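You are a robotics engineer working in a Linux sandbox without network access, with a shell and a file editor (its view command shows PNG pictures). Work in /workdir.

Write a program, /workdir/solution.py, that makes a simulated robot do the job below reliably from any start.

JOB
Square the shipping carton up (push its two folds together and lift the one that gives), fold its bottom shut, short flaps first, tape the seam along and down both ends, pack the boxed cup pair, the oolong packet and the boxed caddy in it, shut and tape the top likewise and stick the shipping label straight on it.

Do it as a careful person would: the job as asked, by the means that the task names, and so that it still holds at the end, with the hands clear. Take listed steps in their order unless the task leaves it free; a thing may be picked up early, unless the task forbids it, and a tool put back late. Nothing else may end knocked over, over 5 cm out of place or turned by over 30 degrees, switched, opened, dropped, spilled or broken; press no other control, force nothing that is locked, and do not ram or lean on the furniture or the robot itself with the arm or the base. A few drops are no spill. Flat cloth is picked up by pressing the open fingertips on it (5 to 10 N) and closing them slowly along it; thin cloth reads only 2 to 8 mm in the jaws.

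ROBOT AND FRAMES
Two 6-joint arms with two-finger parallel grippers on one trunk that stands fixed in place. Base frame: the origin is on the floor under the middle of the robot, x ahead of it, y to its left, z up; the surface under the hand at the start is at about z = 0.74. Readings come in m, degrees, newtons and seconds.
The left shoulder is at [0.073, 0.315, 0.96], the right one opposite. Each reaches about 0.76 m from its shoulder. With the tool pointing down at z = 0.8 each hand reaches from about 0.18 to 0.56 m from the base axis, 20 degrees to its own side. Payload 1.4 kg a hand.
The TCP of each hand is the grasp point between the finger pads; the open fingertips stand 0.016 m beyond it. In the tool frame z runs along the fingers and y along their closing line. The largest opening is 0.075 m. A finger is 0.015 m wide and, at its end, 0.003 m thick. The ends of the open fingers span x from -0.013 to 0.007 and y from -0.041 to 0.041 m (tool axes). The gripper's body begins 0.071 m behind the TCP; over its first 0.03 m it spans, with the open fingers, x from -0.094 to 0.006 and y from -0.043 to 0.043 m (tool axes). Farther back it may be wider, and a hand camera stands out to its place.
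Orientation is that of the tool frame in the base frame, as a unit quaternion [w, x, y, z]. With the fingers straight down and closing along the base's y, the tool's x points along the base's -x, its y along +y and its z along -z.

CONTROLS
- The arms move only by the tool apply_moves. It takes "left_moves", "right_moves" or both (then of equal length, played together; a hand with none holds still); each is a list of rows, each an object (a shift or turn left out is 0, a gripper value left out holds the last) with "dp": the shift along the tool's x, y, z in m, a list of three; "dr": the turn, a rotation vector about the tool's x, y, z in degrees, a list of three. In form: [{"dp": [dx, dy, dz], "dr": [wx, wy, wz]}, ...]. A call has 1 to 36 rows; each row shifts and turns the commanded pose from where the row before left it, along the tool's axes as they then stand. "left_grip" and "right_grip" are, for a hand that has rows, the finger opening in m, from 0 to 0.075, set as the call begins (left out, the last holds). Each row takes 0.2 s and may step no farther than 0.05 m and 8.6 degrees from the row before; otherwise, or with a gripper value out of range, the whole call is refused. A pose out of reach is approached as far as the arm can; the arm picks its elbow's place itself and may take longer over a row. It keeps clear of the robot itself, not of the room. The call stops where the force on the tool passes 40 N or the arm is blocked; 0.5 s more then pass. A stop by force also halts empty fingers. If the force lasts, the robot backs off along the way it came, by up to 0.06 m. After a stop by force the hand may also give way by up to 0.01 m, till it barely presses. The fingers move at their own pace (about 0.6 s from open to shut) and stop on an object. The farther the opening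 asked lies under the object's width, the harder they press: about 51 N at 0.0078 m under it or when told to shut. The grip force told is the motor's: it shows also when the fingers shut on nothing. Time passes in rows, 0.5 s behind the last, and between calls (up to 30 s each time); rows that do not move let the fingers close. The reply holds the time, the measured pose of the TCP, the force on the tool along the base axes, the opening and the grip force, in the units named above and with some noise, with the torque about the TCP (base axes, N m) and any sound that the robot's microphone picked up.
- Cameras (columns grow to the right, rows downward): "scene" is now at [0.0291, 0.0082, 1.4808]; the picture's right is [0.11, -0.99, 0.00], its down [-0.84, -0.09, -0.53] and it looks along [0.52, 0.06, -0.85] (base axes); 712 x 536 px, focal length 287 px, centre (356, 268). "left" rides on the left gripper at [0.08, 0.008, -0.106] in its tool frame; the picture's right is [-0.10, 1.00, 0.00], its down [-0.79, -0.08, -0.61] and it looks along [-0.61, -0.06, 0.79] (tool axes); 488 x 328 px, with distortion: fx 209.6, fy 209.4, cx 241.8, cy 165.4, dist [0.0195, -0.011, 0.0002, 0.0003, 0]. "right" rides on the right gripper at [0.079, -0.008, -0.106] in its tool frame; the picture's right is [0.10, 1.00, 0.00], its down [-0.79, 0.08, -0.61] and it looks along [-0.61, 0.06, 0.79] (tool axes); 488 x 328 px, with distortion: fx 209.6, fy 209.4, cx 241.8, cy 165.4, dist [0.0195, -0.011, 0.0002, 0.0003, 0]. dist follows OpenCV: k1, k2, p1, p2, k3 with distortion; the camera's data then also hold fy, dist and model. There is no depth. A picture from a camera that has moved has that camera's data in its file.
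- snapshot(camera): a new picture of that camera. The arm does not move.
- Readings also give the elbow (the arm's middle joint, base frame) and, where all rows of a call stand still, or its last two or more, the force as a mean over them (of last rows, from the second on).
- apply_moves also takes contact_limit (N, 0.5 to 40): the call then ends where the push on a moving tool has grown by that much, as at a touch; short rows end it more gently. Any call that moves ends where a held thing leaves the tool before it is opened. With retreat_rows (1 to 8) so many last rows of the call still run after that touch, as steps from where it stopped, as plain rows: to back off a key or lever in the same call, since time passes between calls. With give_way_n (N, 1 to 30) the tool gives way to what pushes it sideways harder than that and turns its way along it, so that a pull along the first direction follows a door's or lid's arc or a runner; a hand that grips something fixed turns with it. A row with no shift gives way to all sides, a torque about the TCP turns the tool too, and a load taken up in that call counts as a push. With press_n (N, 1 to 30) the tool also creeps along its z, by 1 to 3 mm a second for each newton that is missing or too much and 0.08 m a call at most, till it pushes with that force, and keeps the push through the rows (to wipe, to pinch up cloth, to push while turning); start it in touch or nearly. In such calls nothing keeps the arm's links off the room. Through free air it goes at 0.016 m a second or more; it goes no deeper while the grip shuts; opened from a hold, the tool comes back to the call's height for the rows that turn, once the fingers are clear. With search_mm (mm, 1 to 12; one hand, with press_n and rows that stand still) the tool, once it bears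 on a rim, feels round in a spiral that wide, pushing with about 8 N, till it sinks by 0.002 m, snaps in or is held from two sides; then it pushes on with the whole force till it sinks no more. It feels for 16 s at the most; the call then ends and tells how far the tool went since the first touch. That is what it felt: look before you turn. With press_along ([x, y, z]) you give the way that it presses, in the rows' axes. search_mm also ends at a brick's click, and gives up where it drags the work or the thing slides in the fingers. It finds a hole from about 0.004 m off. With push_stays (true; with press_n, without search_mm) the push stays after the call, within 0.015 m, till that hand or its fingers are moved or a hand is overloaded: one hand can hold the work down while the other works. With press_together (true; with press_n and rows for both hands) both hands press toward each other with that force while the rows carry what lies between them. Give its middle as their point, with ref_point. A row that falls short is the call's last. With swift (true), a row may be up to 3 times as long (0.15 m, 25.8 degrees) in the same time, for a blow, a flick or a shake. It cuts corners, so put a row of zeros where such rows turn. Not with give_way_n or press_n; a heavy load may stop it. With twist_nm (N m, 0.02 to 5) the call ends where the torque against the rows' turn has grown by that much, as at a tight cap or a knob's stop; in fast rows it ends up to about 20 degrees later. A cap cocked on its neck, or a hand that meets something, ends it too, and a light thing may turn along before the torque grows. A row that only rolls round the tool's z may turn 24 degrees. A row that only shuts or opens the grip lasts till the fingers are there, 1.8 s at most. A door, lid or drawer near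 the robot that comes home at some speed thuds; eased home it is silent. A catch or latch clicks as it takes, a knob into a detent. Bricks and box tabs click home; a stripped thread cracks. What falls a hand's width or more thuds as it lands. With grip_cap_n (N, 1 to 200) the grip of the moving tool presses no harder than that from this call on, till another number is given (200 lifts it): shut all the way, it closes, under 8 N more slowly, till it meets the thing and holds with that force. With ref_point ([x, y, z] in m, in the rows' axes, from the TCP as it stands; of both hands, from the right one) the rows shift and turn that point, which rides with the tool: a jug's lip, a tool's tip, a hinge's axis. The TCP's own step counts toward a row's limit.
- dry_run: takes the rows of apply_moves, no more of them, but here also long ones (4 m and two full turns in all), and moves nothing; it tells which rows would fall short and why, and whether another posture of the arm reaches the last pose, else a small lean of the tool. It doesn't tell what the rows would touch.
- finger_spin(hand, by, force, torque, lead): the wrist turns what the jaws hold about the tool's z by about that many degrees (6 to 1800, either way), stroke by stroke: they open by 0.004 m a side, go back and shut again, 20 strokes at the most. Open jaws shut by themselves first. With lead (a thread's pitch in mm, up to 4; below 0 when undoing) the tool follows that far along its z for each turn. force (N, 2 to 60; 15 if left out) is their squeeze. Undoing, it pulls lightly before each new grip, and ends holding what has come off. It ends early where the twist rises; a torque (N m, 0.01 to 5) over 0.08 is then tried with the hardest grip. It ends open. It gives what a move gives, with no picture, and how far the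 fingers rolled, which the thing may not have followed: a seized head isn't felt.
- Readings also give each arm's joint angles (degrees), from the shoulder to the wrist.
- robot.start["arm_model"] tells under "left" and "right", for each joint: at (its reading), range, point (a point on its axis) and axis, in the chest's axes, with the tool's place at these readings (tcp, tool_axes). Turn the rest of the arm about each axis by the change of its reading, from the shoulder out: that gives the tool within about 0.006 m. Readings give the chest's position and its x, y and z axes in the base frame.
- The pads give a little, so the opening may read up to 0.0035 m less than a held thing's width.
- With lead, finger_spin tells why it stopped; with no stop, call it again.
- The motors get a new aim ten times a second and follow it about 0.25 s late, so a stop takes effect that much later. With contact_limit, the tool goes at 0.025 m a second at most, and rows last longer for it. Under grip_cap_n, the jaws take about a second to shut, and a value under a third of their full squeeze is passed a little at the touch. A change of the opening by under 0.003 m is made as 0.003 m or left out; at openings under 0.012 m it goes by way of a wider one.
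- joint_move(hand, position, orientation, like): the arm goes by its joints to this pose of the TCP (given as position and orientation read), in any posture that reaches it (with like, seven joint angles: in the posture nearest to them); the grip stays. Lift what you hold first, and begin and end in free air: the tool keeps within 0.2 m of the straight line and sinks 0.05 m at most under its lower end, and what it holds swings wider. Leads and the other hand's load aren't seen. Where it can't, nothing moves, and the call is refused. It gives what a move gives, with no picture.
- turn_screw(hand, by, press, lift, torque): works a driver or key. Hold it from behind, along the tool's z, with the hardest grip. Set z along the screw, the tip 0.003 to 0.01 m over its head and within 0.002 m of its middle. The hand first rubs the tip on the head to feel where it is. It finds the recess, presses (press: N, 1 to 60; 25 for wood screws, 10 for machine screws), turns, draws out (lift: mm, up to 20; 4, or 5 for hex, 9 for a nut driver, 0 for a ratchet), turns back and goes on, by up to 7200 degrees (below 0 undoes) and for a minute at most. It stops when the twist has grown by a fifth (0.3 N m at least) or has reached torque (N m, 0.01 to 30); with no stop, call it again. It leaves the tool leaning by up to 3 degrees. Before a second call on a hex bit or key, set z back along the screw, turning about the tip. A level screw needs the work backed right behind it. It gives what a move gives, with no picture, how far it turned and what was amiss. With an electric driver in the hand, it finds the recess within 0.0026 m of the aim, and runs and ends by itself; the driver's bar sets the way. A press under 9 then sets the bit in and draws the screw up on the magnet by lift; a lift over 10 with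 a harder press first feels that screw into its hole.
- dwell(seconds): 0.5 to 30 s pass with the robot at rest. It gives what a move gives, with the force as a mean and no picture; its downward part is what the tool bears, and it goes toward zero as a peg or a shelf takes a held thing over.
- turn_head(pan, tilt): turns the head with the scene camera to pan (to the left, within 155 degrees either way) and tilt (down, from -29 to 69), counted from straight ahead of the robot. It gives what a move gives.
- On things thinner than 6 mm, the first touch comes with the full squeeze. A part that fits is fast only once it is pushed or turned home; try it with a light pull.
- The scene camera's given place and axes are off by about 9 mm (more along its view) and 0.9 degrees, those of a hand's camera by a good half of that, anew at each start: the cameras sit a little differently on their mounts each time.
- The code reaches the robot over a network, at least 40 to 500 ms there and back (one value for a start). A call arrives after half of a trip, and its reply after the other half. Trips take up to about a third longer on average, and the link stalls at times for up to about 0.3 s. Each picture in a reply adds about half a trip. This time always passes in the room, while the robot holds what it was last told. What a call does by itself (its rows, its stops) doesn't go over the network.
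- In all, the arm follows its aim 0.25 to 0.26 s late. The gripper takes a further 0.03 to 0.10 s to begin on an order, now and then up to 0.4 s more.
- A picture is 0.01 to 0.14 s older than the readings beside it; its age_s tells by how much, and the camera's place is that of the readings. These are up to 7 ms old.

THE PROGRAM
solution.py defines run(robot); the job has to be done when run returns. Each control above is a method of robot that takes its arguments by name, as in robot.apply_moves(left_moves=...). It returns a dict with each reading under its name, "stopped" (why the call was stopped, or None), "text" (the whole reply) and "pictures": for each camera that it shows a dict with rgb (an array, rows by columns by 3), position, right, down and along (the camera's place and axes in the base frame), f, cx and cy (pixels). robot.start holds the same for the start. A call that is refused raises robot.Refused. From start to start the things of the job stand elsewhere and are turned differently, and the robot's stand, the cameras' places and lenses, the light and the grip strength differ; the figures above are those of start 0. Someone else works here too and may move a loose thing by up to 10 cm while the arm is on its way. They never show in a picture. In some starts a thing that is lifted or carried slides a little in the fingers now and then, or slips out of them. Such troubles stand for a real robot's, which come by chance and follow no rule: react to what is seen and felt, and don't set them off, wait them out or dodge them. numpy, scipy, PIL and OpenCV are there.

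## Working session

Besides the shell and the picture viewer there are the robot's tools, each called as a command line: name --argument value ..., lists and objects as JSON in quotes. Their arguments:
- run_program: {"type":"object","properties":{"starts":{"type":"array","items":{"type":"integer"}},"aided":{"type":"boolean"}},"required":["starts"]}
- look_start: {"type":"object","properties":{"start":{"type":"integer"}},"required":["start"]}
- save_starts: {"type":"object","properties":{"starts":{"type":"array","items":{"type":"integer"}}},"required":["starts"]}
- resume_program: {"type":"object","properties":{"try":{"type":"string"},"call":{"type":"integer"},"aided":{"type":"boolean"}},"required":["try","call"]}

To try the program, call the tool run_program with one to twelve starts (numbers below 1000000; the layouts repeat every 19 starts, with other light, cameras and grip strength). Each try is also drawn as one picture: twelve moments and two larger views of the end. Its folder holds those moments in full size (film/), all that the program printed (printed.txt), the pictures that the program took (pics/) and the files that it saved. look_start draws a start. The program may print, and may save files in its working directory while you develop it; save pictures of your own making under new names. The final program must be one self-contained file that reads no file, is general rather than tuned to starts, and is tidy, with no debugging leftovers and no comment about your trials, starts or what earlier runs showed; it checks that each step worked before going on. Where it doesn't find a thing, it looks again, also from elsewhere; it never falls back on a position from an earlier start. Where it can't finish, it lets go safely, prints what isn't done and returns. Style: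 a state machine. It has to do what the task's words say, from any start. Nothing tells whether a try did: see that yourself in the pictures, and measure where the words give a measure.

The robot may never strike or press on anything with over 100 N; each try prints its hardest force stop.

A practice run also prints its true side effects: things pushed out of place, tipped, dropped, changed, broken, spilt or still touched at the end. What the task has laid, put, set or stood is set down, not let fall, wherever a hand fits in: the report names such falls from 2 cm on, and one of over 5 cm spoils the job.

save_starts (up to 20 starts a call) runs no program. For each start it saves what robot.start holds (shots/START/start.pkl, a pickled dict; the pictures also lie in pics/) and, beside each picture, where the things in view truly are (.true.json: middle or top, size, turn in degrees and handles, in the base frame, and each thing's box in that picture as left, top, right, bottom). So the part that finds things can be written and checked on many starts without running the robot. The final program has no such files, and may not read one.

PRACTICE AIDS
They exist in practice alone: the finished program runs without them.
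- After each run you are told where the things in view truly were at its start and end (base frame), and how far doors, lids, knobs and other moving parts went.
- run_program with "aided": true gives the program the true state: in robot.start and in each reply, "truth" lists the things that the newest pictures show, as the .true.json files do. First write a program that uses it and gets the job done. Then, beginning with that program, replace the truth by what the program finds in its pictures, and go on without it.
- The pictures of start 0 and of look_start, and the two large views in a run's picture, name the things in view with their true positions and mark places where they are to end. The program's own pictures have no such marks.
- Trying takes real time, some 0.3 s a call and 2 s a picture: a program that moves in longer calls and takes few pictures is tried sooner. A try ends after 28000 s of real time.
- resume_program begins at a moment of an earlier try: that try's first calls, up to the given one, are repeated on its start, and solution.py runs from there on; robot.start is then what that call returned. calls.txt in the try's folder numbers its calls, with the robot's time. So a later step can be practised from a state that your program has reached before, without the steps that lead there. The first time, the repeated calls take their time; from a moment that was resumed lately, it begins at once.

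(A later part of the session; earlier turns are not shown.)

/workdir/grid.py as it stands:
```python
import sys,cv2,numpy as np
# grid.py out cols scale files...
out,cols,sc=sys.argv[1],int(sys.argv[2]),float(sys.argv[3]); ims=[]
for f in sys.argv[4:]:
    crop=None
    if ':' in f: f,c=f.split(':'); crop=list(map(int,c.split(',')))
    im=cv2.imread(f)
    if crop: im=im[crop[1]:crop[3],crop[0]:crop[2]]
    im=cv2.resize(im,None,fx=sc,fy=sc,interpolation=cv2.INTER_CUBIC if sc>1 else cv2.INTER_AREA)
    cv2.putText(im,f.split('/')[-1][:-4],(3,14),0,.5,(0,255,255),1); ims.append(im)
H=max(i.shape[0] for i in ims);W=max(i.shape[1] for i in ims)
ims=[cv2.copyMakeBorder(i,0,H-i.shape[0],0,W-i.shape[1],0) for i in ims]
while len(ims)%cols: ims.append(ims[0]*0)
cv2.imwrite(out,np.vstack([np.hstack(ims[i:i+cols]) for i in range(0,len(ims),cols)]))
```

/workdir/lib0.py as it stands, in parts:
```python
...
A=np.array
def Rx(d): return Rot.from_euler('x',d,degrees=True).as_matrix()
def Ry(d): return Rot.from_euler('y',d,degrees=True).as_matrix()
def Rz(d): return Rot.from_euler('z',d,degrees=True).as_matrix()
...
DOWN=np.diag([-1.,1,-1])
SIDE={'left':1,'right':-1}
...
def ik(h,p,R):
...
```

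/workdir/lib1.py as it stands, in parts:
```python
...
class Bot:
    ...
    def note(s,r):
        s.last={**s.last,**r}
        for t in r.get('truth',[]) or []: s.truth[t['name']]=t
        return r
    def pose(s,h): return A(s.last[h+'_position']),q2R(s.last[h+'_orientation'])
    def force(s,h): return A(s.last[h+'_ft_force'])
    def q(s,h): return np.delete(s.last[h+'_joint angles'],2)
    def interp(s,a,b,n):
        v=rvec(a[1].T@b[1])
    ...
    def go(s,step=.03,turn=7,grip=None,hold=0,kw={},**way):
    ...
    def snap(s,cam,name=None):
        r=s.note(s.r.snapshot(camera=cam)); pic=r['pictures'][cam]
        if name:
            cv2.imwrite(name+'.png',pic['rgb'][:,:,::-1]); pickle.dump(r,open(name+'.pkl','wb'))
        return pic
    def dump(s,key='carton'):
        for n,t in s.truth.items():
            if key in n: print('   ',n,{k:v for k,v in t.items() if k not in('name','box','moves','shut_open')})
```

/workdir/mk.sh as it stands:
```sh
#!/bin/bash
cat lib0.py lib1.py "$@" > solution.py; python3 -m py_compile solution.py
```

View /workdir/tmp/a.png

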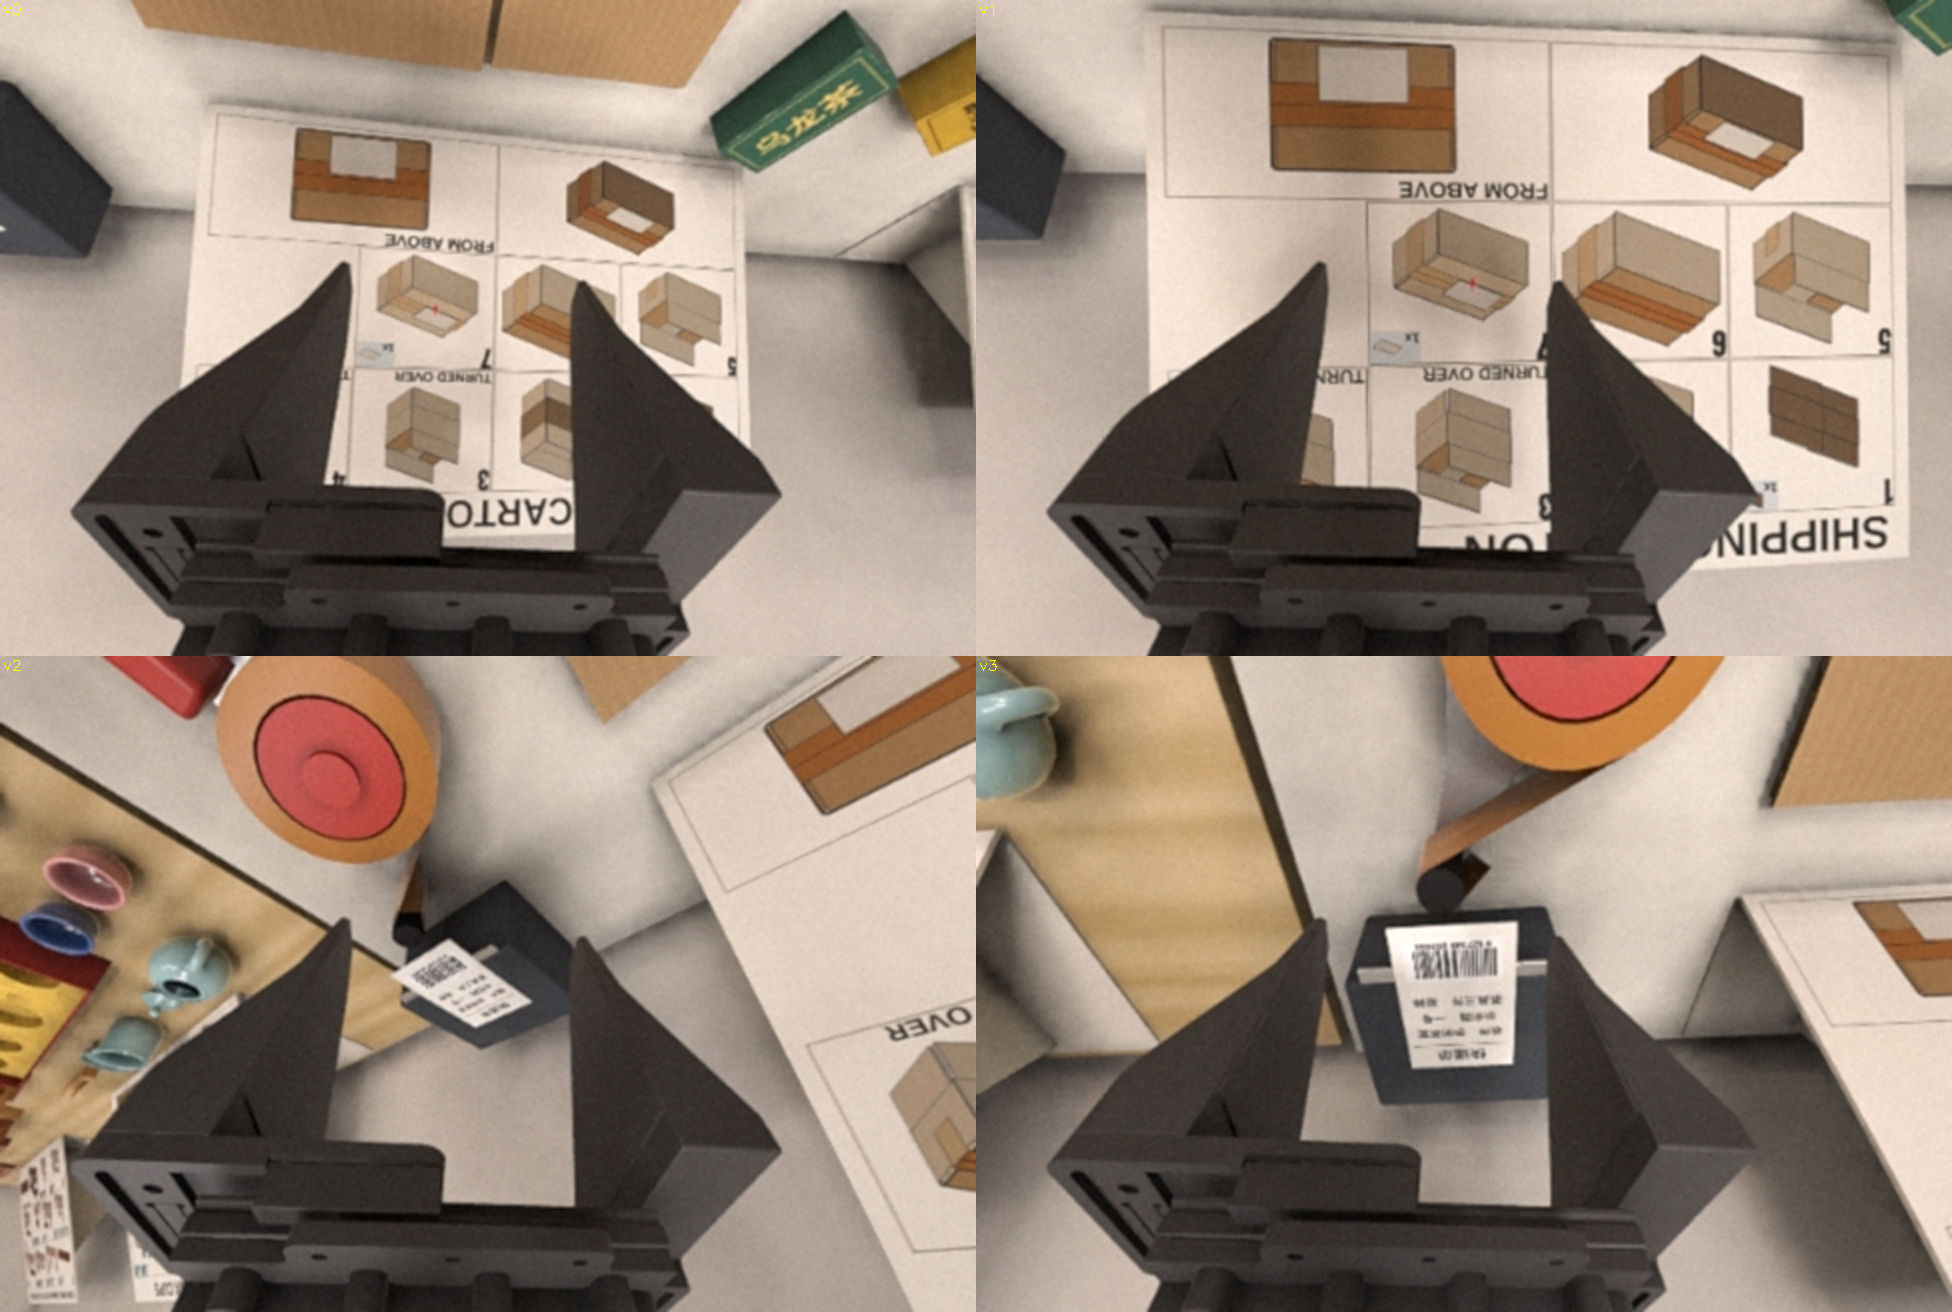

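View /workdir/tmp/b.png

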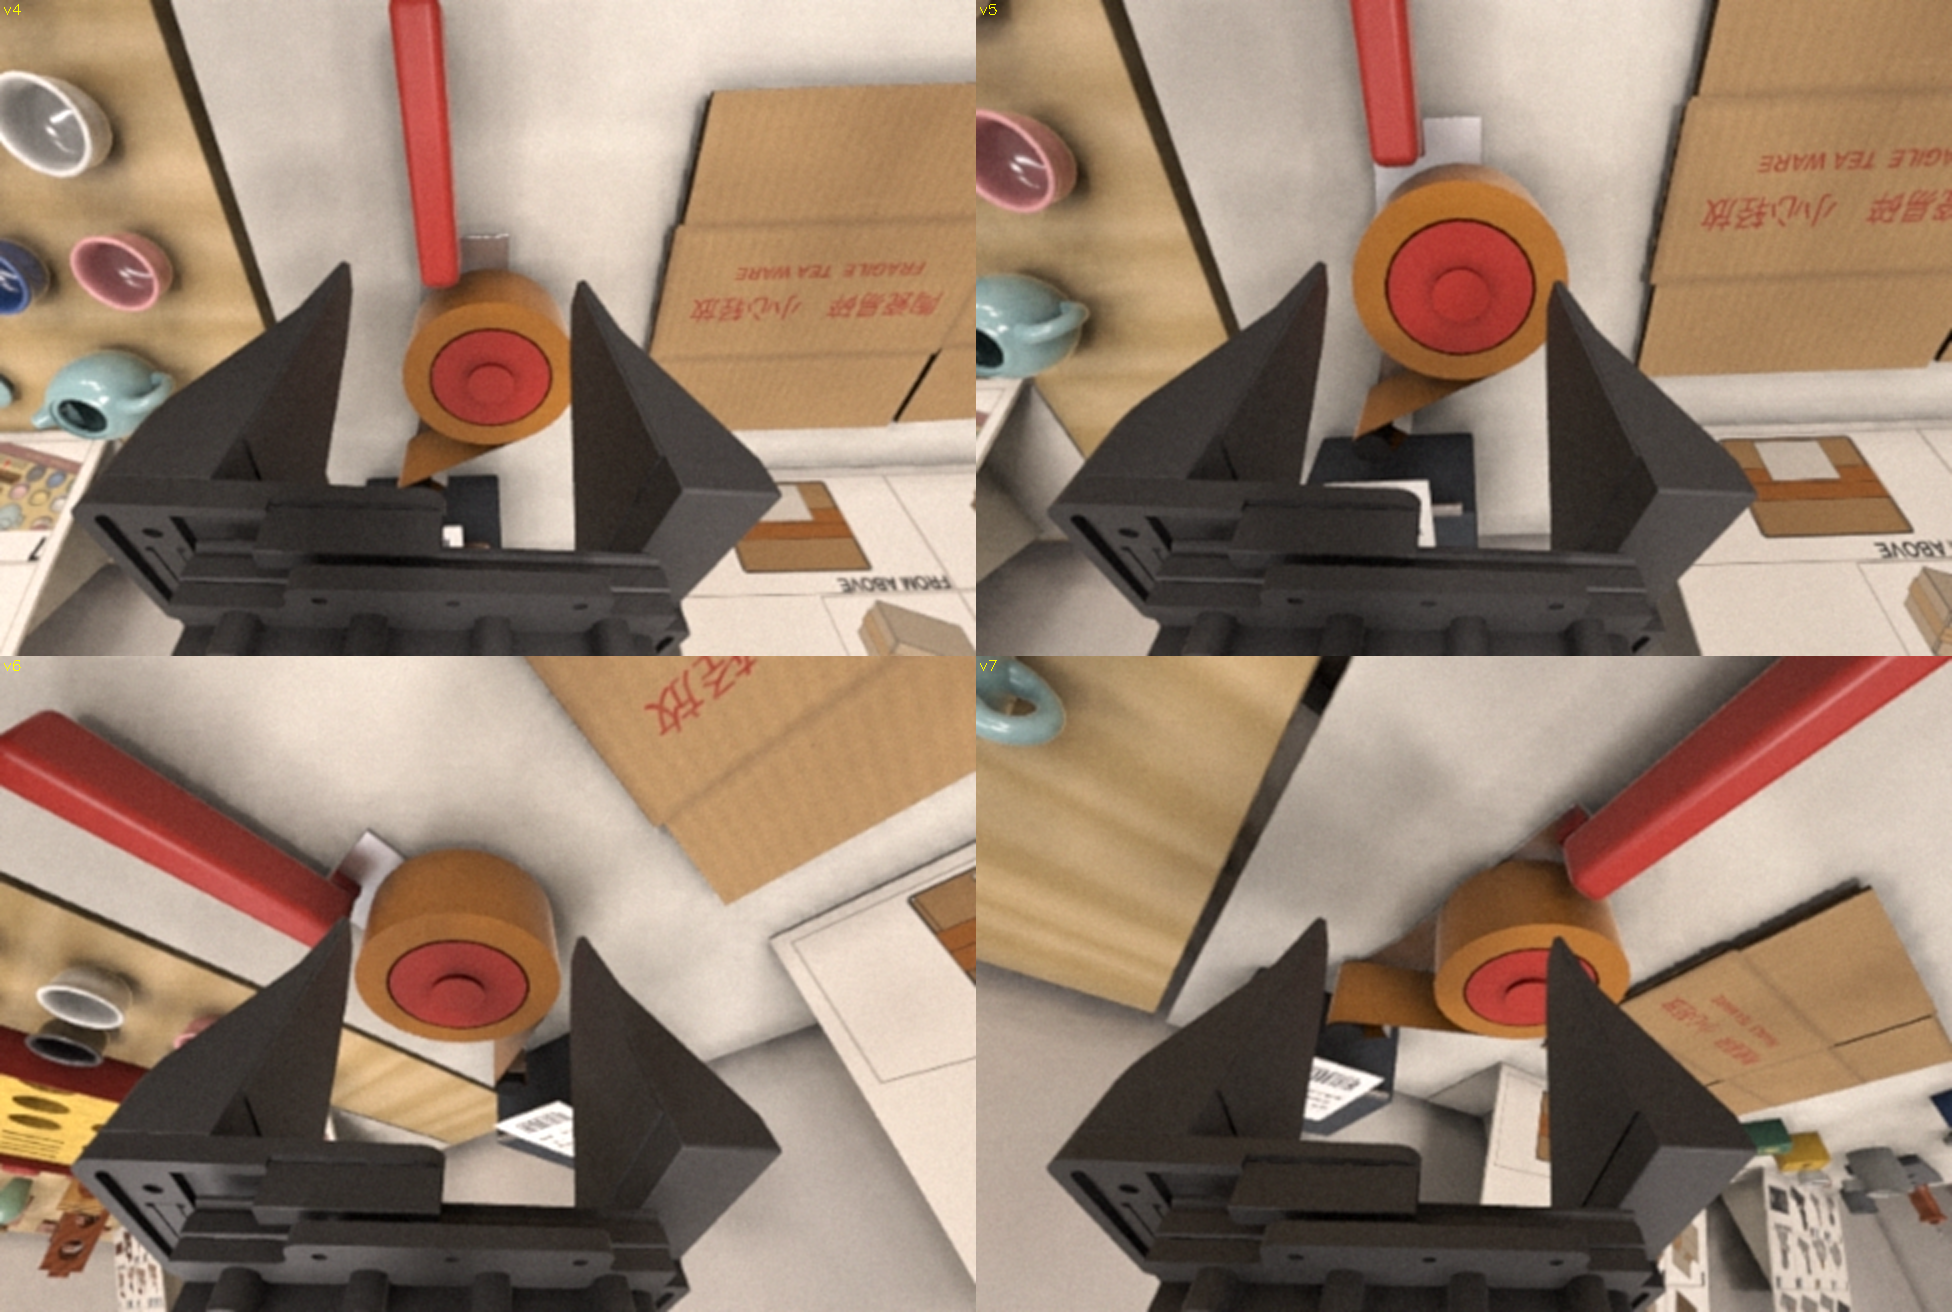

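View /workdir/runs/003_start17/film.png

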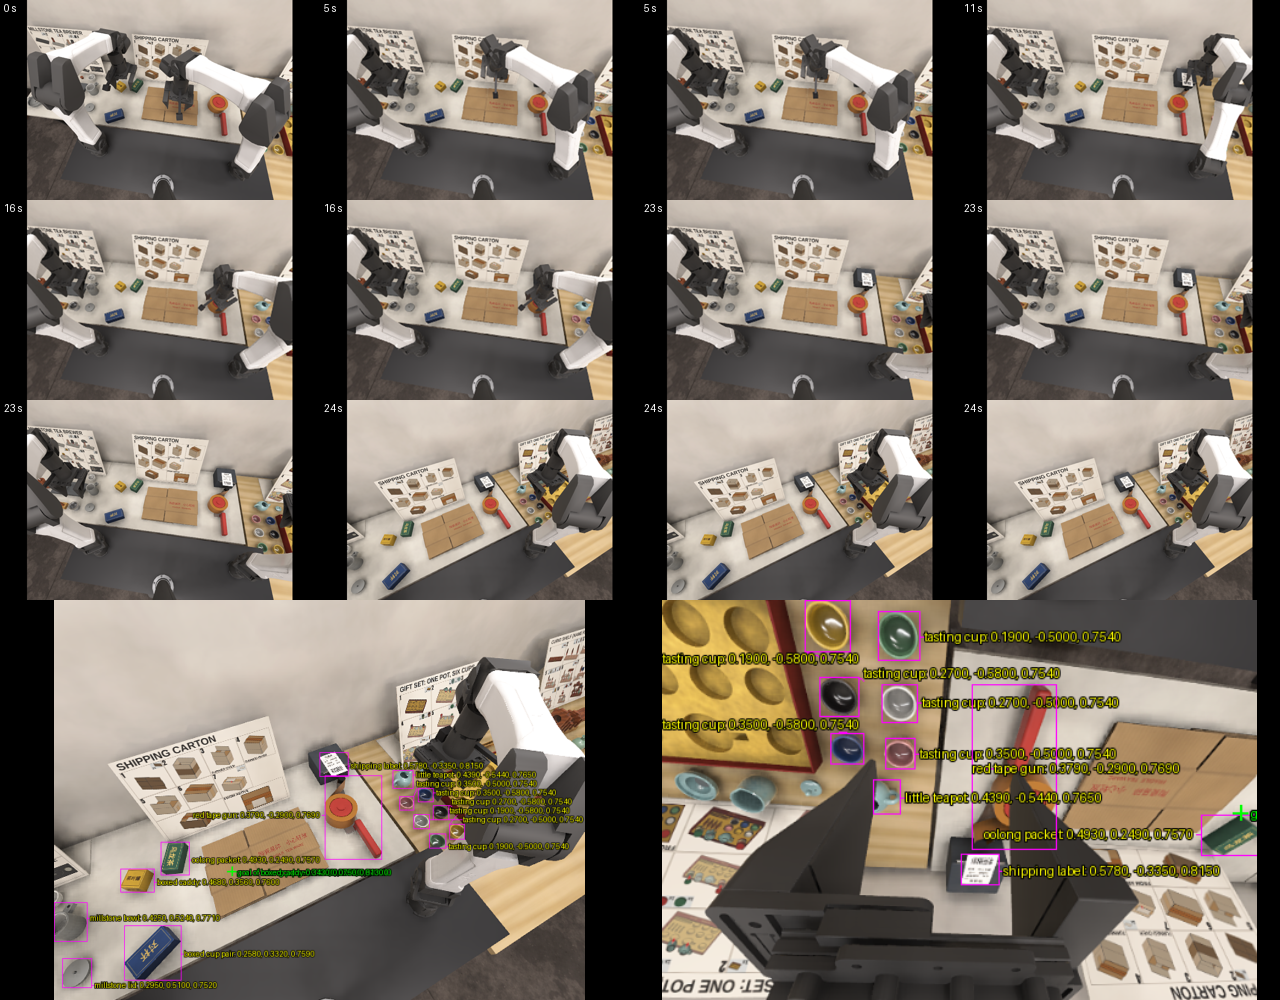

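```bash
cd /workdir; R=runs/003_start17; python3 -c "
import cv2;print(cv2.imread('$R/film/05_16s.png').shape, cv2.imread('$R/film.png').shape)"; python3 grid.py tmp/a.png 3 4 $R/v3.png:190,20,330,160 $R/v2.png:160,70,300,210 $R/v5.png:160,140,300,280
```

```text
(400, 640, 3) (1000, 1280, 3)
```

View /workdir/tmp/a.png

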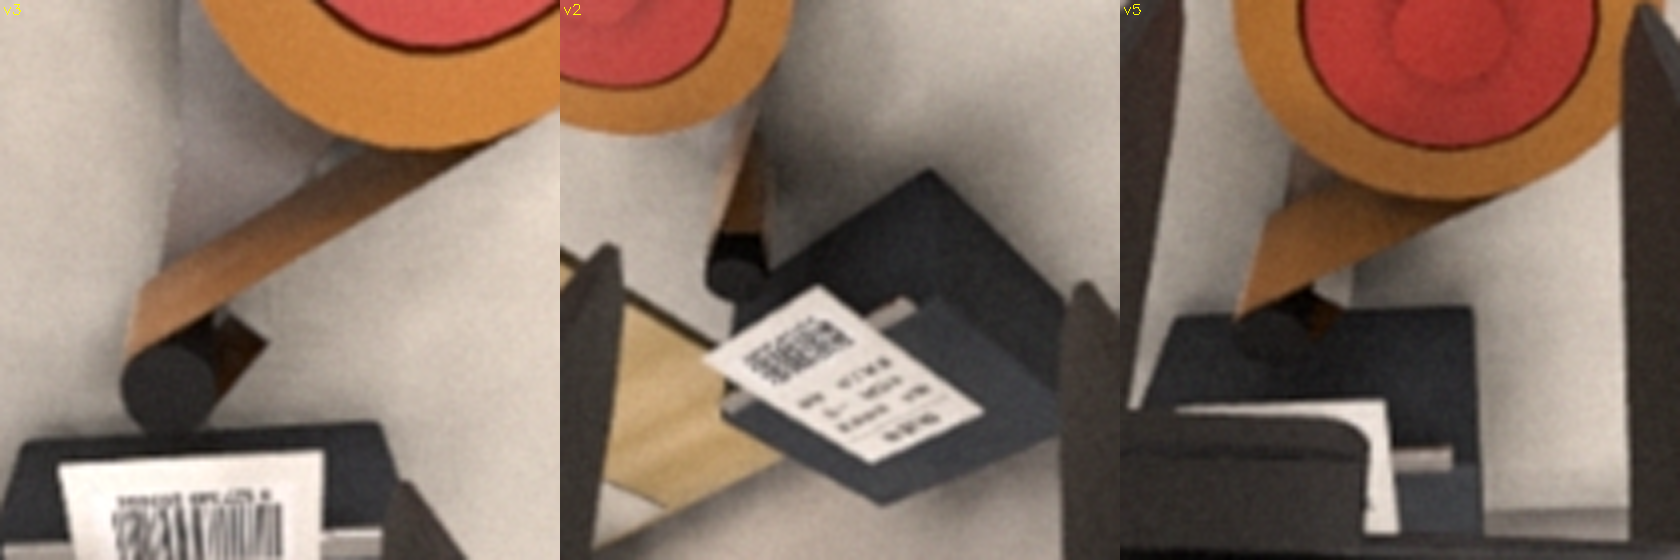

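```bash
cd /workdir; cat >> lib0.py <<'EOF'
def view(h,target,dist,az,el,off=18,roll=0):
    """camera pose looking at target from direction (az,el), the target 'off' degrees up in the picture"""
    d=-A([math.cos(math.radians(el))*math.cos(math.radians(az)),math.cos(math.radians(el))*math.sin(math.radians(az)),math.sin(math.radians(el))])
    eye=A(target)-dist*d
    s=SIDE[h]
    Ct=A([[-.1*s,1,0],[-.79,-.08*s,-.61],[-.61,-.06*s,.79]]).T
    u,_,vt=np.linalg.svd(Ct); Ct=u@vt
    x=A([math.sin(math.radians(az)),-math.cos(math.radians(az)),0]); y=np.cross(d,x)
    R=np.column_stack([x,y,d])@Rz(roll)@Rx(-off)@Ct.T
    return eye-R@[.08,.008*s,-.106],R
EOF
cat > t.py <<'EOF'
from lib0 import *
T=A([.42,.1,.93])
for az,el in [(180,85),(180,50),(150,30),(120,30),(90,30),(90,10),(150,10),(60,30),(120,60)]:
    best=[]
    for roll in range(-180,180,30):
        p,R=view('left',T,.16,az,el,22,roll); q,m=ik('left',p,R)
        if m>0: best.append((roll,int(m)))
    print(az,el,best)
for yaw in (0,30,60,90):
    R=Rz(yaw)@DOWN; p=T-Rz(yaw)@[.2,-.02,0]; print(yaw,p,ik('right',p,R))
EOF
python3 t.py
```

```text
180 85 [(-90, 11), (-60, 8), (120, 7), (150, 22)]
180 50 [(-90, 10), (-60, 40), (-30, 41), (0, 28), (30, 20), (60, 22), (90, 32), (120, 40), (150, 25)]
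150 30 [(-120, 5), (-90, 35), (-60, 50), (-30, 60), (0, 63), (30, 60), (60, 50), (90, 35), (120, 15)]
120 30 [(-150, 0), (-120, 21), (-90, 28), (-60, 38), (-30, 46), (0, 54), (30, 55), (60, 36), (90, 17)]
90 30 [(-180, 12), (-150, 7), (-30, 6), (0, 26), (30, 36), (60, 12)]
90 10 [(-30, 6), (0, 24), (30, 26), (60, 22), (90, 7)]
150 10 [(-90, 20), (-60, 28), (-30, 33), (0, 35), (30, 33), (60, 27), (90, 20)]
60 30 [(120, 4)]
120 60 [(-150, 18), (-120, 36), (-90, 19), (-60, 6), (-30, 2), (0, 11), (30, 26), (60, 43), (90, 19)]
0 [0.22 0.12 0.93] (array([64.0935, 48.2864, 47.5828, 84.1308, 90.    , 64.0935]), np.float64(3.869210311730569))
30 [0.2368 0.0173 0.93  ] (array([57.6529, 29.5383, 78.6306, 71.8312, 90.    , 27.6529]), np.float64(16.168846038626768))
60 [ 0.3027 -0.0632  0.93  ] (array([ 46.0851,  24.8788,  85.5298,  69.5914,  90.    , -13.9149]), np.float64(18.408585834562516))
90 [ 0.4  -0.1   0.93] (array([ 35.665 ,  33.6864,  72.2034,  74.1102,  90.    , -54.335 ]), np.float64(13.889814195864446))
```

```bash
cd /workdir; cat > e2.py <<'EOF'
def settle(b,h,p,R,n=2):
    for i in range(n):
        q,Q=b.pose(h); c=b.cmd[h]
        b.go(**{h:(c[0]+A(p)-q,R@Q.T@c[1])})
def run(robot):
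    b=Bot(robot)
    b.go(left=([.25,.42,1.0],DOWN),right=([.315,-.307,.9],DOWN),grip={'right':.06})
    b.go(right=([.315,-.307,.81],DOWN)); settle(b,'right',[.315,-.307,.81],DOWN,1)
    b.go(step=.01,right=(b.cmd['right'][0]+[0,0,-.043],None))
    b.snap('right','g0')
    b.go(right=(None,None),grip={'right':0},hold=4)
    b.snap('right','g1'); b.dump('gun')
    b.go(step=.01,right=(b.cmd['right'][0]+[-.03,0,.01],None))
    b.go(step=.02,right=([.28,-.3,.93],None))
    b.snap('right','g2'); b.dump('gun')
    b.go(right=([.30,-.065,.93],Rz(60)@DOWN))
    b.snap('scene','s0'); b.dump('gun')
    g=b.truth['red tape gun']; T=A(g['centre'])+Rz(g['yaw'])@Ry(g['tilt'])@[.13,-.035,0]; print(T)
    k=0
    for az,el,roll in [(120,80,60),(120,60,60),(150,30,0),(150,5,0),(120,10,0),(90,10,30),(90,30,30)]:
        p,R=view('left',T,.17,az,el,24,roll); print(ik('left',p,R))
        b.go(left=(p,R)); b.snap('left','v%d'%k); k+=1
    b.dump('gun')
EOF
./mk.sh e2.py
```

```text
(no output)
```

run_program --starts '[17]' --aided true

```text
start 17: the program ran to its end; ended at 28 s after 26 calls; force stops 0; side effects: pc gun is still touched; picture: runs/004_start17/film.png
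truly, at the start (base frame, m): shipping carton middle [0.385, 0.075, 0.742], turned -90.0 degrees; boxed cup pair middle [0.258, 0.332, 0.759], turned 117.0 degrees; shipping carton inside top [0.343, 0.075, 0.813], turned -90.0 degrees; oolong packet middle [0.493, 0.249, 0.757], turned 159.0 degrees; boxed caddy middle [0.468, 0.356, 0.76], turned -118.0 degrees; shipping label middle [0.578, -0.335, 0.815], turned -90.0 degrees; shipping carton back bottom flap middle [0.301, -0.065, 0.751], turned to 0.0 degrees (shut 90.0, open 0.0); shipping carton front bottom flap middle [0.301, 0.075, 0.742], turned to 0.0 degrees (shut 90.0, open 0.0); shipping carton back wall middle [0.385, -0.065, 0.751], turned to 178.0 degrees (shut 90.0, open 0.0); shipping carton left bottom flap middle [0.305, 0.105, 0.748], turned to 0.0 degrees (shut 90.0, open 0.0); shipping carton left wall middle [0.385, 0.105, 0.748], turned to 2.0 degrees (shut 90.0, open 0.0); shipping carton left top flap middle [0.465, 0.105, 0.748], turned to 0.0 degrees (shut 90.0, open 0.0); shipping carton back top flap middle [0.469, -0.065, 0.751], turned to 0.0 degrees (shut 90.0, open 0.0); shipping carton front top flap middle [0.469, 0.075, 0.742], turned to 0.0 degrees (shut 90.0, open 0.0); millstone lid middle [0.295, 0.51, 0.752], turned 90.0 degrees; millstone bowl middle [0.425, 0.524, 0.771], turned -30.0 degrees
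truly, at the end (base frame, m): shipping carton middle [0.385, 0.075, 0.742], turned -90.0 degrees; boxed cup pair middle [0.258, 0.332, 0.759], turned 117.0 degrees; shipping carton inside top [0.343, 0.075, 0.813], turned -90.0 degrees; oolong packet middle [0.493, 0.249, 0.757], turned 159.0 degrees; boxed caddy middle [0.468, 0.356, 0.76], turned -118.0 degrees; shipping label middle [0.578, -0.335, 0.815], turned -90.0 degrees; red tape gun middle [0.311, -0.011, 0.919], turned 57.0 degrees; shipping carton back bottom flap middle [0.301, -0.065, 0.751], turned to 0.0 degrees (shut 90.0, open 0.0); shipping carton back wall middle [0.385, -0.065, 0.751], turned to 178.0 degrees (shut 90.0, open 0.0); shipping carton front bottom flap middle [0.301, 0.075, 0.742], turned to 0.0 degrees (shut 90.0, open 0.0); shipping carton back top flap middle [0.469, -0.065, 0.751], turned to 0.0 degrees (shut 90.0, open 0.0); shipping carton left bottom flap middle [0.305, 0.105, 0.748], turned to 0.0 degrees (shut 90.0, open 0.0); shipping carton left wall middle [0.385, 0.105, 0.748], turned to 2.0 degrees (shut 90.0, open 0.0); shipping carton front top flap middle [0.469, 0.075, 0.742], turned to 0.0 degrees (shut 90.0, open 0.0); shipping carton left top flap middle [0.465, 0.105, 0.748], turned to 0.0 degrees (shut 90.0, open 0.0); carton leaflet middle [0.625, 0.055, 0.886], turned -90.0 degrees
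truly, parts that move: shipping carton back bottom flap turns from 90 (shut) to 0 (open) degrees: 0 at the start, 0 to 0 on the way, 0 at the end; shipping carton front bottom flap turns from 90 (shut) to 0 (open) degrees: 0 at the start, 0 to 0 on the way, 0 at the end; shipping carton back wall turns from 90 (shut) to 0 (open) degrees: 178 at the start, 178 to 178 on the way, 178 at the end; shipping carton left bottom flap turns from 90 (shut) to 0 (open) degrees: 0 at the start, 0 to 0 on the way, 0 at the end; shipping carton left wall turns from 90 (shut) to 0 (open) degrees: 2 at the start, 2 to 2 on the way, 2 at the end; shipping carton left top flap turns from 90 (shut) to 0 (open) degrees: 0 at the start, 0 to 0 on the way, 0 at the end; shipping carton back top flap turns from 90 (shut) to 0 (open) degrees: 0 at the start, 0 to 0 on the way, 0 at the end; shipping carton front top flap turns from 90 (shut) to 0 (open) degrees: 0 at the start, 0 to 0 on the way, 0 at the end
-0.3028  0.915 ] err [ -5.1  -2.8 -15. ] [-0.4  2.5  0.2] F [ 0.2 -1.5 -5.7] w 0.0218 q [ -0.7   0.5 119.3  61.6  89.6  -1.5]
    red tape gun {'centre': [0.334, -0.287, 0.914], 'size': [0.307, 0.125, 0.058], 'yaw': -1.0, 'tilt': 3, 'foot_top_z': [0.875, 0.952], 'handles': [[0.24, -0.303, 0.919]]}
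t14.3 r [ 0.2963 -0.068   0.9224] err [-3.7 -3.  -7.6] [-0.7  0.8 -1.6] F [-2.5 -1.7 -5.3] w 0.0218 q [ 46.   24.5  88.1  68.6  89.9 -12.3]
    red tape gun {'centre': [0.313, -0.009, 0.919], 'size': [0.307, 0.125, 0.058], 'yaw': 57.0, 'tilt': 3, 'foot_top_z': [0.881, 0.957], 'handles': [[0.276, -0.096, 0.924]]}
[0.4131 0.0808 0.9122]
(array([ 48.5323,  29.7697,  72.7846,  72.1066, 100.9494, -65.2259]), np.float64(15.893357795518682))
t17.4 l [0.3281 0.1799 0.9738] err [-54.  137.4   9.7] [-4.6  2.8 41.2] F [-1.2  1.2 -1.2] w 0.0749 q [ 33.6   9.7  96.3  72.1  97.3 -38.4]
(array([ 46.0579,   8.0936, 103.399 ,  43.4634,  96.0858, -66.444 ]), np.float64(44.53660872092529))
t18.2 l [0.3337 0.1768 0.9736] err [-39.  118.1   6.6] [ 7.4 17.4 39.6] F [ 1.5 -0.8 -0.1] w 0.0749 q [ 33.6   9.7  96.3  70.6  97.5 -38.5]
(array([ 31.6355,  -2.4983, 116.302 ,  19.8768,  91.143 ,   6.8451]), np.float64(58.69804083872967))
t21.5 l [0.339  0.2121 0.9894] err [-61.  123.8   7.2] [ 8.9 17.3 36.1] F [ 0.9 -0.2  0.9] w 0.0749 q [ 22.8  -8.6 111.5  54.  106.8  29.4]
(array([ 32.2189, -17.919 , 151.0028, -24.4016,  92.0622,   6.4263]), np.float64(23.997191273279554))
t22.9 l [0.3062 0.2121 0.9837] err [-69.4 109.7  14.5] [ 9.  18.3 37.4] F [ 0.7 -0.4  0.9] w 0.0749 q [ 36.9 -32.1 137.5  33.8 125.7  33.4]
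(array([ 13.9773,  -7.452 , 135.2113,  -5.4759,  48.7335, -16.8878]), np.float64(39.78871151524956))
t24.6 l [0.3178 0.2366 0.9816] err [-76.2 122.9   8.8] [ 7.8 16.7 42.2] F [-2.  -0.7 -1.6] w 0.0749 q [  7.1 -36.3 140.   28.1  79.9   2.5]
(array([  8.5746,  -0.244 , 127.0862,  18.775 ,  26.6852, -78.8353]), np.float64(24.685177611687266))
t26.6 l [0.3121 0.2332 0.9878] err [-74.4 113.1  22. ] [ 6.7 15.9 41.1] F [ 0.8 -1.7 -0.9] w 0.0749 q [ -3.2 -35.8 140.3  32.6  50.4 -47.9]
(array([ 20.1422,   0.933 , 112.9206,  37.3368,  49.2082, -79.5071]), np.float64(38.492945382931694))
t28.1 l [0.3235 0.2146 0.9884] err [-63.  115.2  12.4] [ 6.  15.9 39.3] F [-1.4  0.8 -1.7] w 0.0749 q [  9.6 -18.8 121.9  49.   64.7 -50.4]
    red tape gun {'centre': [0.311, -0.011, 0.919], 'size': [0.307, 0.125, 0.058], 'yaw': 57.0, 'tilt': 4, 'foot_top_z': [0.879, 0.96], 'handles': [[0.275, -0.099, 0.926]]}
```

```bash
cd /workdir; R=runs/004_start17; head -12 $R/printed.txt | cut -c1-220; cat $R/calls.txt | head -30 | tr '\n' ';'; python3 grid.py tmp/a.png 3 1.2 $R/g0.png $R/g2.png $R/s0.png:130,100,618,428 $R/v0.png $R/v3.png $R/v5.png
```

```text
t2.7 l [0.2519 0.4198 0.9947] err [ 1.9 -0.2 -5.3] [0.1 0.8 0.8] F [ 1.1  0.1 -1. ] w 0.0749 q [-26.7  -0.9 102.3  79.3  90.5 -25.9]
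t2.7 r [ 0.3165 -0.3077  0.9052] err [ 1.5 -0.7  5.2] [-0.9 -0.3 -1.4] F [ 1.3 -0.1  0.9] w 0.0601 q [ -1.2   8.3 112.8  58.5  90.9   0.1]
t3.8 r [ 0.3128 -0.3082  0.8166] err [-2.2 -1.2  6.6] [-0.7  1.1 -0.6] F [0.6 0.1 0.7] w 0.0601 q [ -1.3  18.2 123.5  39.4  90.7  -0.7]
t4.6 r [ 0.3209 -0.3078  0.8104] err [ 3.7 -2.   7. ] [-1.  -0.5 -0.8] F [0.2 0.6 0.7] w 0.0601 q [ -1.3  18.2 124.7  35.5  90.3  -1.1]
t6.2 r [ 0.3187 -0.3076  0.7665] err [ 1.5 -1.8  6.1] [-1.  -0.2 -0.7] F [0.6 0.5 2.1] w 0.0601 q [ -1.3  25.2 127.9  25.6  90.3  -1.2]
t8.2 r [ 0.319  -0.3062  0.7662] err [ 1.8 -0.4  5.8] [-0.3 -0.3 -0.2] F [0.  1.2 5.4] w 0.0218 q [ -1.3  25.2 127.9  25.4  89.6  -1.6]
    red tape gun {'centre': [0.38, -0.289, 0.769], 'size': [0.307, 0.125, 0.058], 'yaw': -1.0, 'tilt': 0, 'foot_top_z': [0.74, 0.798], 'handles': [[0.287, -0.304, 0.769]]}
t9.7 r [ 0.2911 -0.3055  0.767 ] err [ 3.9  0.3 -3.4] [-0.5 -0.2 -0.2] F [ 1.6  1.  -1.9] w 0.0218 q [ -1.3  20.8 134.8  22.9  89.6  -1.6]
t11.8 r [ 0.2749 -0.3028  0.915 ] err [ -5.1  -2.8 -15. ] [-0.4  2.5  0.2] F [ 0.2 -1.5 -5.7] w 0.0218 q [ -0.7   0.5 119.3  61.6  89.6  -1.5]
    red tape gun {'centre': [0.334, -0.287, 0.914], 'size': [0.307, 0.125, 0.058], 'yaw': -1.0, 'tilt': 3, 'foot_top_z': [0.875, 0.952], 'handles': [[0.24, -0.303, 0.919]]}
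t14.3 r [ 0.2963 -0.068   0.9224] err [-3.7 -3.  -7.6] [-0.7  0.8 -1.6] F [-2.5 -1.7 -5.3] w 0.0218 q [ 46.   24.5  88.1  68.6  89.9 -12.3]
    red tape gun {'centre': [0.313, -0.009, 0.919], 'size': [0.307, 0.125, 0.058], 'yaw': 57.0, 'tilt': 3, 'foot_top_z': [0.881, 0.957], 'handles': [[0.276, -0.096, 0.924]]}
1 2.7 s apply_moves;2 3.8 s apply_moves;3 4.6 s apply_moves;4 6.2 s apply_moves;5 6.2 s snapshot;6 8.2 s apply_moves;7 8.3 s snapshot;8 9.7 s apply_moves;9 11.8 s apply_moves;10 11.9 s snapshot;11 14.3 s apply_moves;12 14.3 s snapshot;13 17.4 s apply_moves;14 17.4 s snapshot;15 18.2 s apply_moves;16 18.2 s snapshot;17 21.5 s apply_moves;18 21.5 s snapshot;19 22.9 s apply_moves;20 23.0 s snapshot;21 24.6 s apply_moves;22 24.6 s snapshot;23 26.6 s apply_moves;24 26.7 s snapshot;25 28.1 s apply_moves;26 28.2 s snapshot;
```

View /workdir/tmp/a.png

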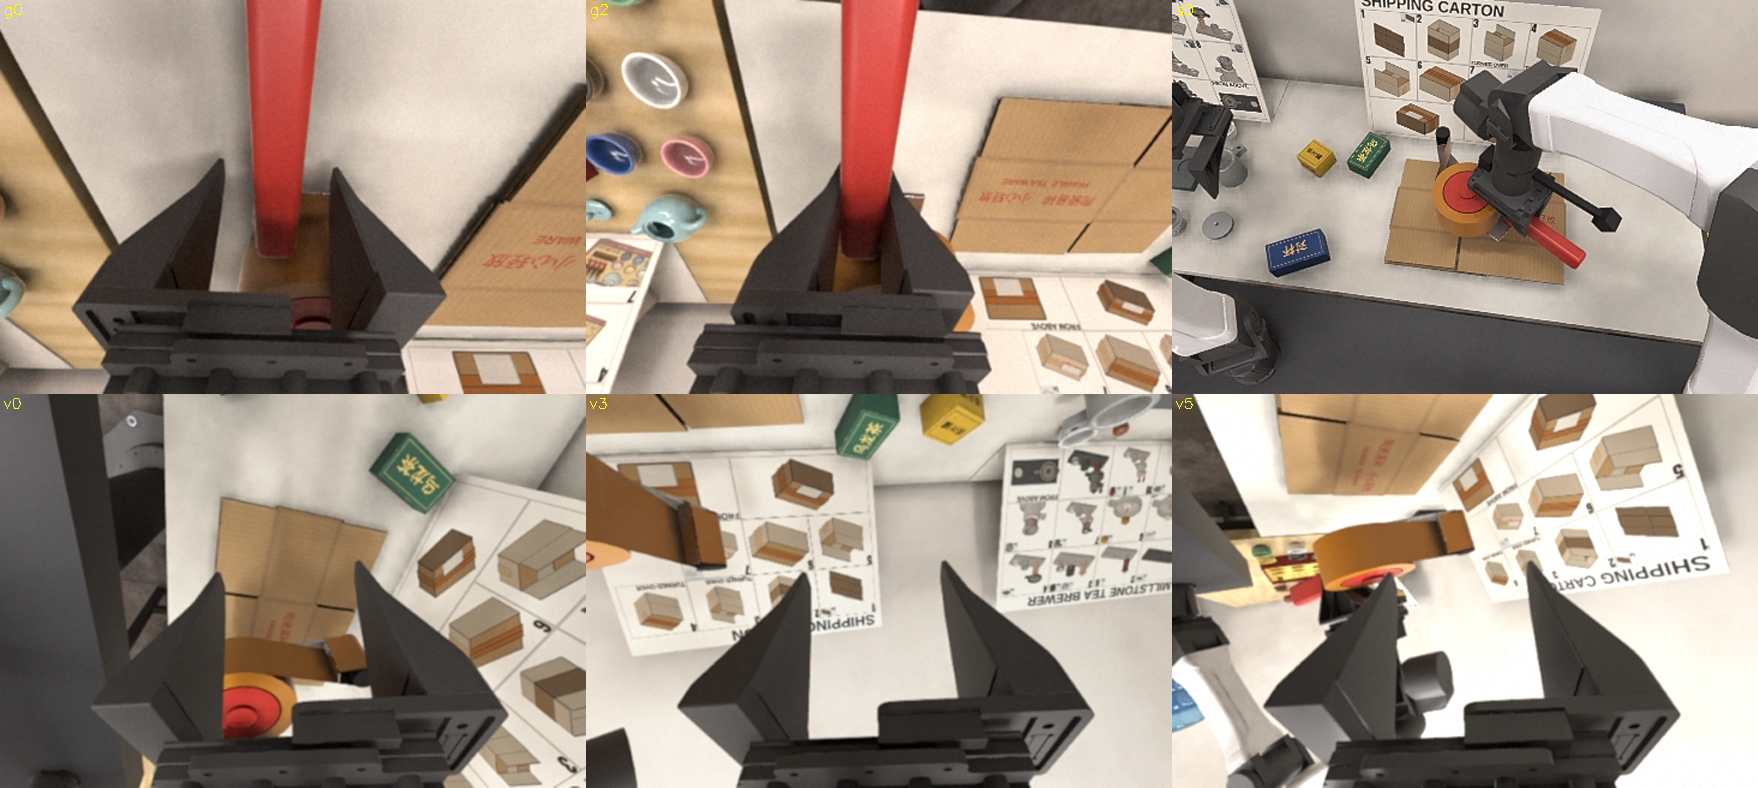

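```bash
cd /workdir; python3 - <<'EOF'
s=open('lib1.py').read()
s=s.replace("""        s.last={**s.last,**r}
""","""        s.last={**s.last,**r}
        for l in r['text'].split('\\n'):
            if not l.startswith(('time','left_','right_','chest','head pan','left joints allow','right joints allow','pictures')) and l.strip(): print('  >>',l)
        ex={k:v for k,v in r.items() if not k.startswith(('time','left_','right_','chest','head pan','left joints allow','right joints allow','pictures','text','truth','stopped','arm_model'))}
        if ex: print('  >>>',ex)
""")
open('lib1.py','w').write(s)
EOF
cat > e3.py <<'EOF'
def run(robot):
    b=Bot(robot)
    b.go(right=([.28,-.05,.93],Rz(80)@DOWN))
    b.snap('scene','s0'); b.dump('gun')
    g=b.truth['red tape gun']; T=A(g['centre'])+Rz(g['yaw'])@Ry(g['tilt'])@[.13,-.035,0]; print(T)
    k=0
    for az,el,roll in [(100,85,60),(100,60,60),(130,35,30),(130,5,0),(100,10,0),(70,30,90),(100,75,-90)]:
        p,R=view('left',T,.16,az,el,24,roll); q,m=ik('left',p,R); print(q,m)
        if m<0: continue
        r=b.go(left=(p,R)); b.snap('left','v%d'%k); k+=1
        if np.linalg.norm(b.pose('left')[0]-p)>.03: b.cmd['left']=b.pose('left')
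    b.dump('gun')
EOF
./mk.sh e3.py
```

```text
(no output)
```

resume_program --try "004_start17" --call 12 --aided true

```text
start 17: the program ran to its end; ended at 30 s after 14 calls; force stops 0; side effects: pc gun is still touched; picture: runs/005_start17/film.png
truly, at the start (base frame, m): shipping carton middle [0.385, 0.075, 0.742], turned -90.0 degrees; boxed cup pair middle [0.258, 0.332, 0.759], turned 117.0 degrees; shipping carton inside top [0.343, 0.075, 0.813], turned -90.0 degrees; oolong packet middle [0.493, 0.249, 0.757], turned 159.0 degrees; boxed caddy middle [0.468, 0.356, 0.76], turned -118.0 degrees; shipping label middle [0.578, -0.335, 0.815], turned -90.0 degrees; shipping carton back bottom flap middle [0.301, -0.065, 0.751], turned to 0.0 degrees (shut 90.0, open 0.0); shipping carton front bottom flap middle [0.301, 0.075, 0.742], turned to 0.0 degrees (shut 90.0, open 0.0); shipping carton back wall middle [0.385, -0.065, 0.751], turned to 178.0 degrees (shut 90.0, open 0.0); shipping carton left bottom flap middle [0.305, 0.105, 0.748], turned to 0.0 degrees (shut 90.0, open 0.0); shipping carton left wall middle [0.385, 0.105, 0.748], turned to 2.0 degrees (shut 90.0, open 0.0); shipping carton left top flap middle [0.465, 0.105, 0.748], turned to 0.0 degrees (shut 90.0, open 0.0); shipping carton back top flap middle [0.469, -0.065, 0.751], turned to 0.0 degrees (shut 90.0, open 0.0); shipping carton front top flap middle [0.469, 0.075, 0.742], turned to 0.0 degrees (shut 90.0, open 0.0); millstone lid middle [0.295, 0.51, 0.752], turned 90.0 degrees; millstone bowl middle [0.425, 0.524, 0.771], turned -30.0 degrees
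truly, at the end (base frame, m): boxed cup pair middle [0.258, 0.332, 0.759], turned 117.0 degrees; oolong packet middle [0.493, 0.249, 0.757], turned 159.0 degrees; boxed caddy middle [0.468, 0.356, 0.76], turned -118.0 degrees; shipping label middle [0.578, -0.335, 0.815], turned -90.0 degrees; red tape gun middle [0.276, 0.004, 0.919], turned 78.0 degrees; shipping carton back bottom flap middle [0.301, -0.065, 0.751], turned to 0.0 degrees (shut 90.0, open 0.0); shipping carton left wall middle [0.385, 0.105, 0.748], turned to 2.0 degrees (shut 90.0, open 0.0); shipping carton back wall middle [0.385, -0.065, 0.751], turned to 178.0 degrees (shut 90.0, open 0.0); shipping carton left top flap middle [0.465, 0.105, 0.748], turned to 0.0 degrees (shut 90.0, open 0.0); shipping carton left bottom flap middle [0.305, 0.105, 0.748], turned to 0.0 degrees (shut 90.0, open 0.0); shipping carton front bottom flap middle [0.301, 0.075, 0.742], turned to 0.0 degrees (shut 90.0, open 0.0); shipping carton front top flap middle [0.469, 0.075, 0.742], turned to 0.0 degrees (shut 90.0, open 0.0); shipping carton back top flap middle [0.469, -0.065, 0.751], turned to 0.0 degrees (shut 90.0, open 0.0); carton leaflet middle [0.625, 0.055, 0.886], turned -90.0 degrees
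truly, parts that move: shipping carton back bottom flap turns from 90 (shut) to 0 (open) degrees: 0 at the start, 0 to 0 on the way, 0 at the end; shipping carton front bottom flap turns from 90 (shut) to 0 (open) degrees: 0 at the start, 0 to 0 on the way, 0 at the end; shipping carton back wall turns from 90 (shut) to 0 (open) degrees: 178 at the start, 178 to 178 on the way, 178 at the end; shipping carton left bottom flap turns from 90 (shut) to 0 (open) degrees: 0 at the start, 0 to 0 on the way, 0 at the end; shipping carton left wall turns from 90 (shut) to 0 (open) degrees: 2 at the start, 2 to 2 on the way, 2 at the end; shipping carton left top flap turns from 90 (shut) to 0 (open) degrees: 0 at the start, 0 to 0 on the way, 0 at the end; shipping carton back top flap turns from 90 (shut) to 0 (open) degrees: 0 at the start, 0 to 0 on the way, 0 at the end; shipping carton front top flap turns from 90 (shut) to 0 (open) degrees: 0 at the start, 0 to 0 on the way, 0 at the end
taken': ''}
    red tape gun {'centre': [0.275, 0.008, 0.919], 'size': [0.307, 0.125, 0.058], 'yaw': 78.0, 'tilt': 4, 'foot_top_z': [0.878, 0.959], 'handles': [[0.272, -0.086, 0.926]]}
[0.3362 0.1276 0.9099]
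[ 54.9199   6.0936 107.7044  62.9172 101.4962 -79.1732] 25.082797883449032
  >> left hand out of reach, approached as far as the arm can: row 13 (row 13: the arm would meet the other arm; short by 0.012 m and 5.0 degrees)
  >>> {'left hand out of reach, approached as far as the arm can': 'row 13 (row 13: the arm would meet the other arm; short by 0.012 m and 5.0 degrees)'}
t19.1 l [0.272  0.2208 0.9754] err [-22.9 123.9  25.3] [-6.8  0.7 52.5] F [-0.3  1.3 -0.3] w 0.0749 q [ 34.3  -6.5 112.8  71.7  97.7 -46.6]
  >> taken
  >>> {'taken': ''}
[ 45.4229 -16.9606 128.9967  42.3817  87.1842 -85.0868] 32.91322086018148
  >> left hand out of reach, approached as far as the arm can: row 1 (row 1: the arm would meet the other arm; short by 0.013 m and 7.0 degrees)
  >>> {'left hand out of reach, approached as far as the arm can': 'row 1 (row 1: the arm would meet the other arm; short by 0.013 m and 7.0 degrees)'}
t20.0 l [0.2726 0.2209 0.9756] err [-19.  105.2  19.5] [14.4 15.7 50.8] F [0.2 1.  0.5] w 0.0749 q [ 34.4  -6.5 112.9  71.7  98.  -46.8]
  >> taken
  >>> {'taken': ''}
[ 40.5431 -20.9794 133.136   24.3348  90.2579 -30.4663] 41.86395311419764
t22.1 l [0.3085 0.1248 0.9589] err [ -4.2  10.7 -10.5] [ 4.5  1.9 -1.3] F [0.9 0.9 1.3] w 0.0749 q [ 40.1 -19.7 132.7  27.9  90.7 -33.2]
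  >> taken
  >>> {'taken': ''}
[ 11.6335 -36.4906 159.2508  -9.4344  53.9441  -8.5115] 15.749189882070112
t24.1 l [0.3155 0.1549 0.9564] err [ 0.7  1.9 -9.7] [ 3.3  1.  -0.8] F [ 1.6 -0.8  0.9] w 0.0749 q [ 12.2 -34.7 158.   -6.4  55.  -12.1]
  >> taken
  >>> {'taken': ''}
[  2.5406  -8.6708 130.6766  31.7205  26.5972 -55.3645] 24.59718245699283
t25.8 l [0.3385 0.1531 0.9635] err [ 7.3 -2.2 -5.3] [ 1.3 -0.9  0.5] F [-1.7 -0.7 -1. ] w 0.0749 q [  3.6  -7.9 131.   28.4  28.5 -53.7]
  >> taken
  >>> {'taken': ''}
[ -7.1384   1.164  137.9223  60.5308  31.0921 155.3455] -37.345490583666844
[13.5763 34.2216 72.555  80.2547 70.996  26.3103] 7.745321944004644
t29.7 l [0.3913 0.1442 0.9442] err [ 4.5 -2.2 -2.5] [-0.8 -2.6 -2.3] F [-3.1  0.9 -1.9] w 0.0749 q [14.  33.7 73.3 77.9 71.  24.3]
  >> taken
  >>> {'taken': ''}
    red tape gun {'centre': [0.276, 0.004, 0.919], 'size': [0.307, 0.125, 0.058], 'yaw': 78.0, 'tilt': 6, 'foot_top_z': [0.874, 0.963], 'handles': [[0.274, -0.091, 0.928]]}
```

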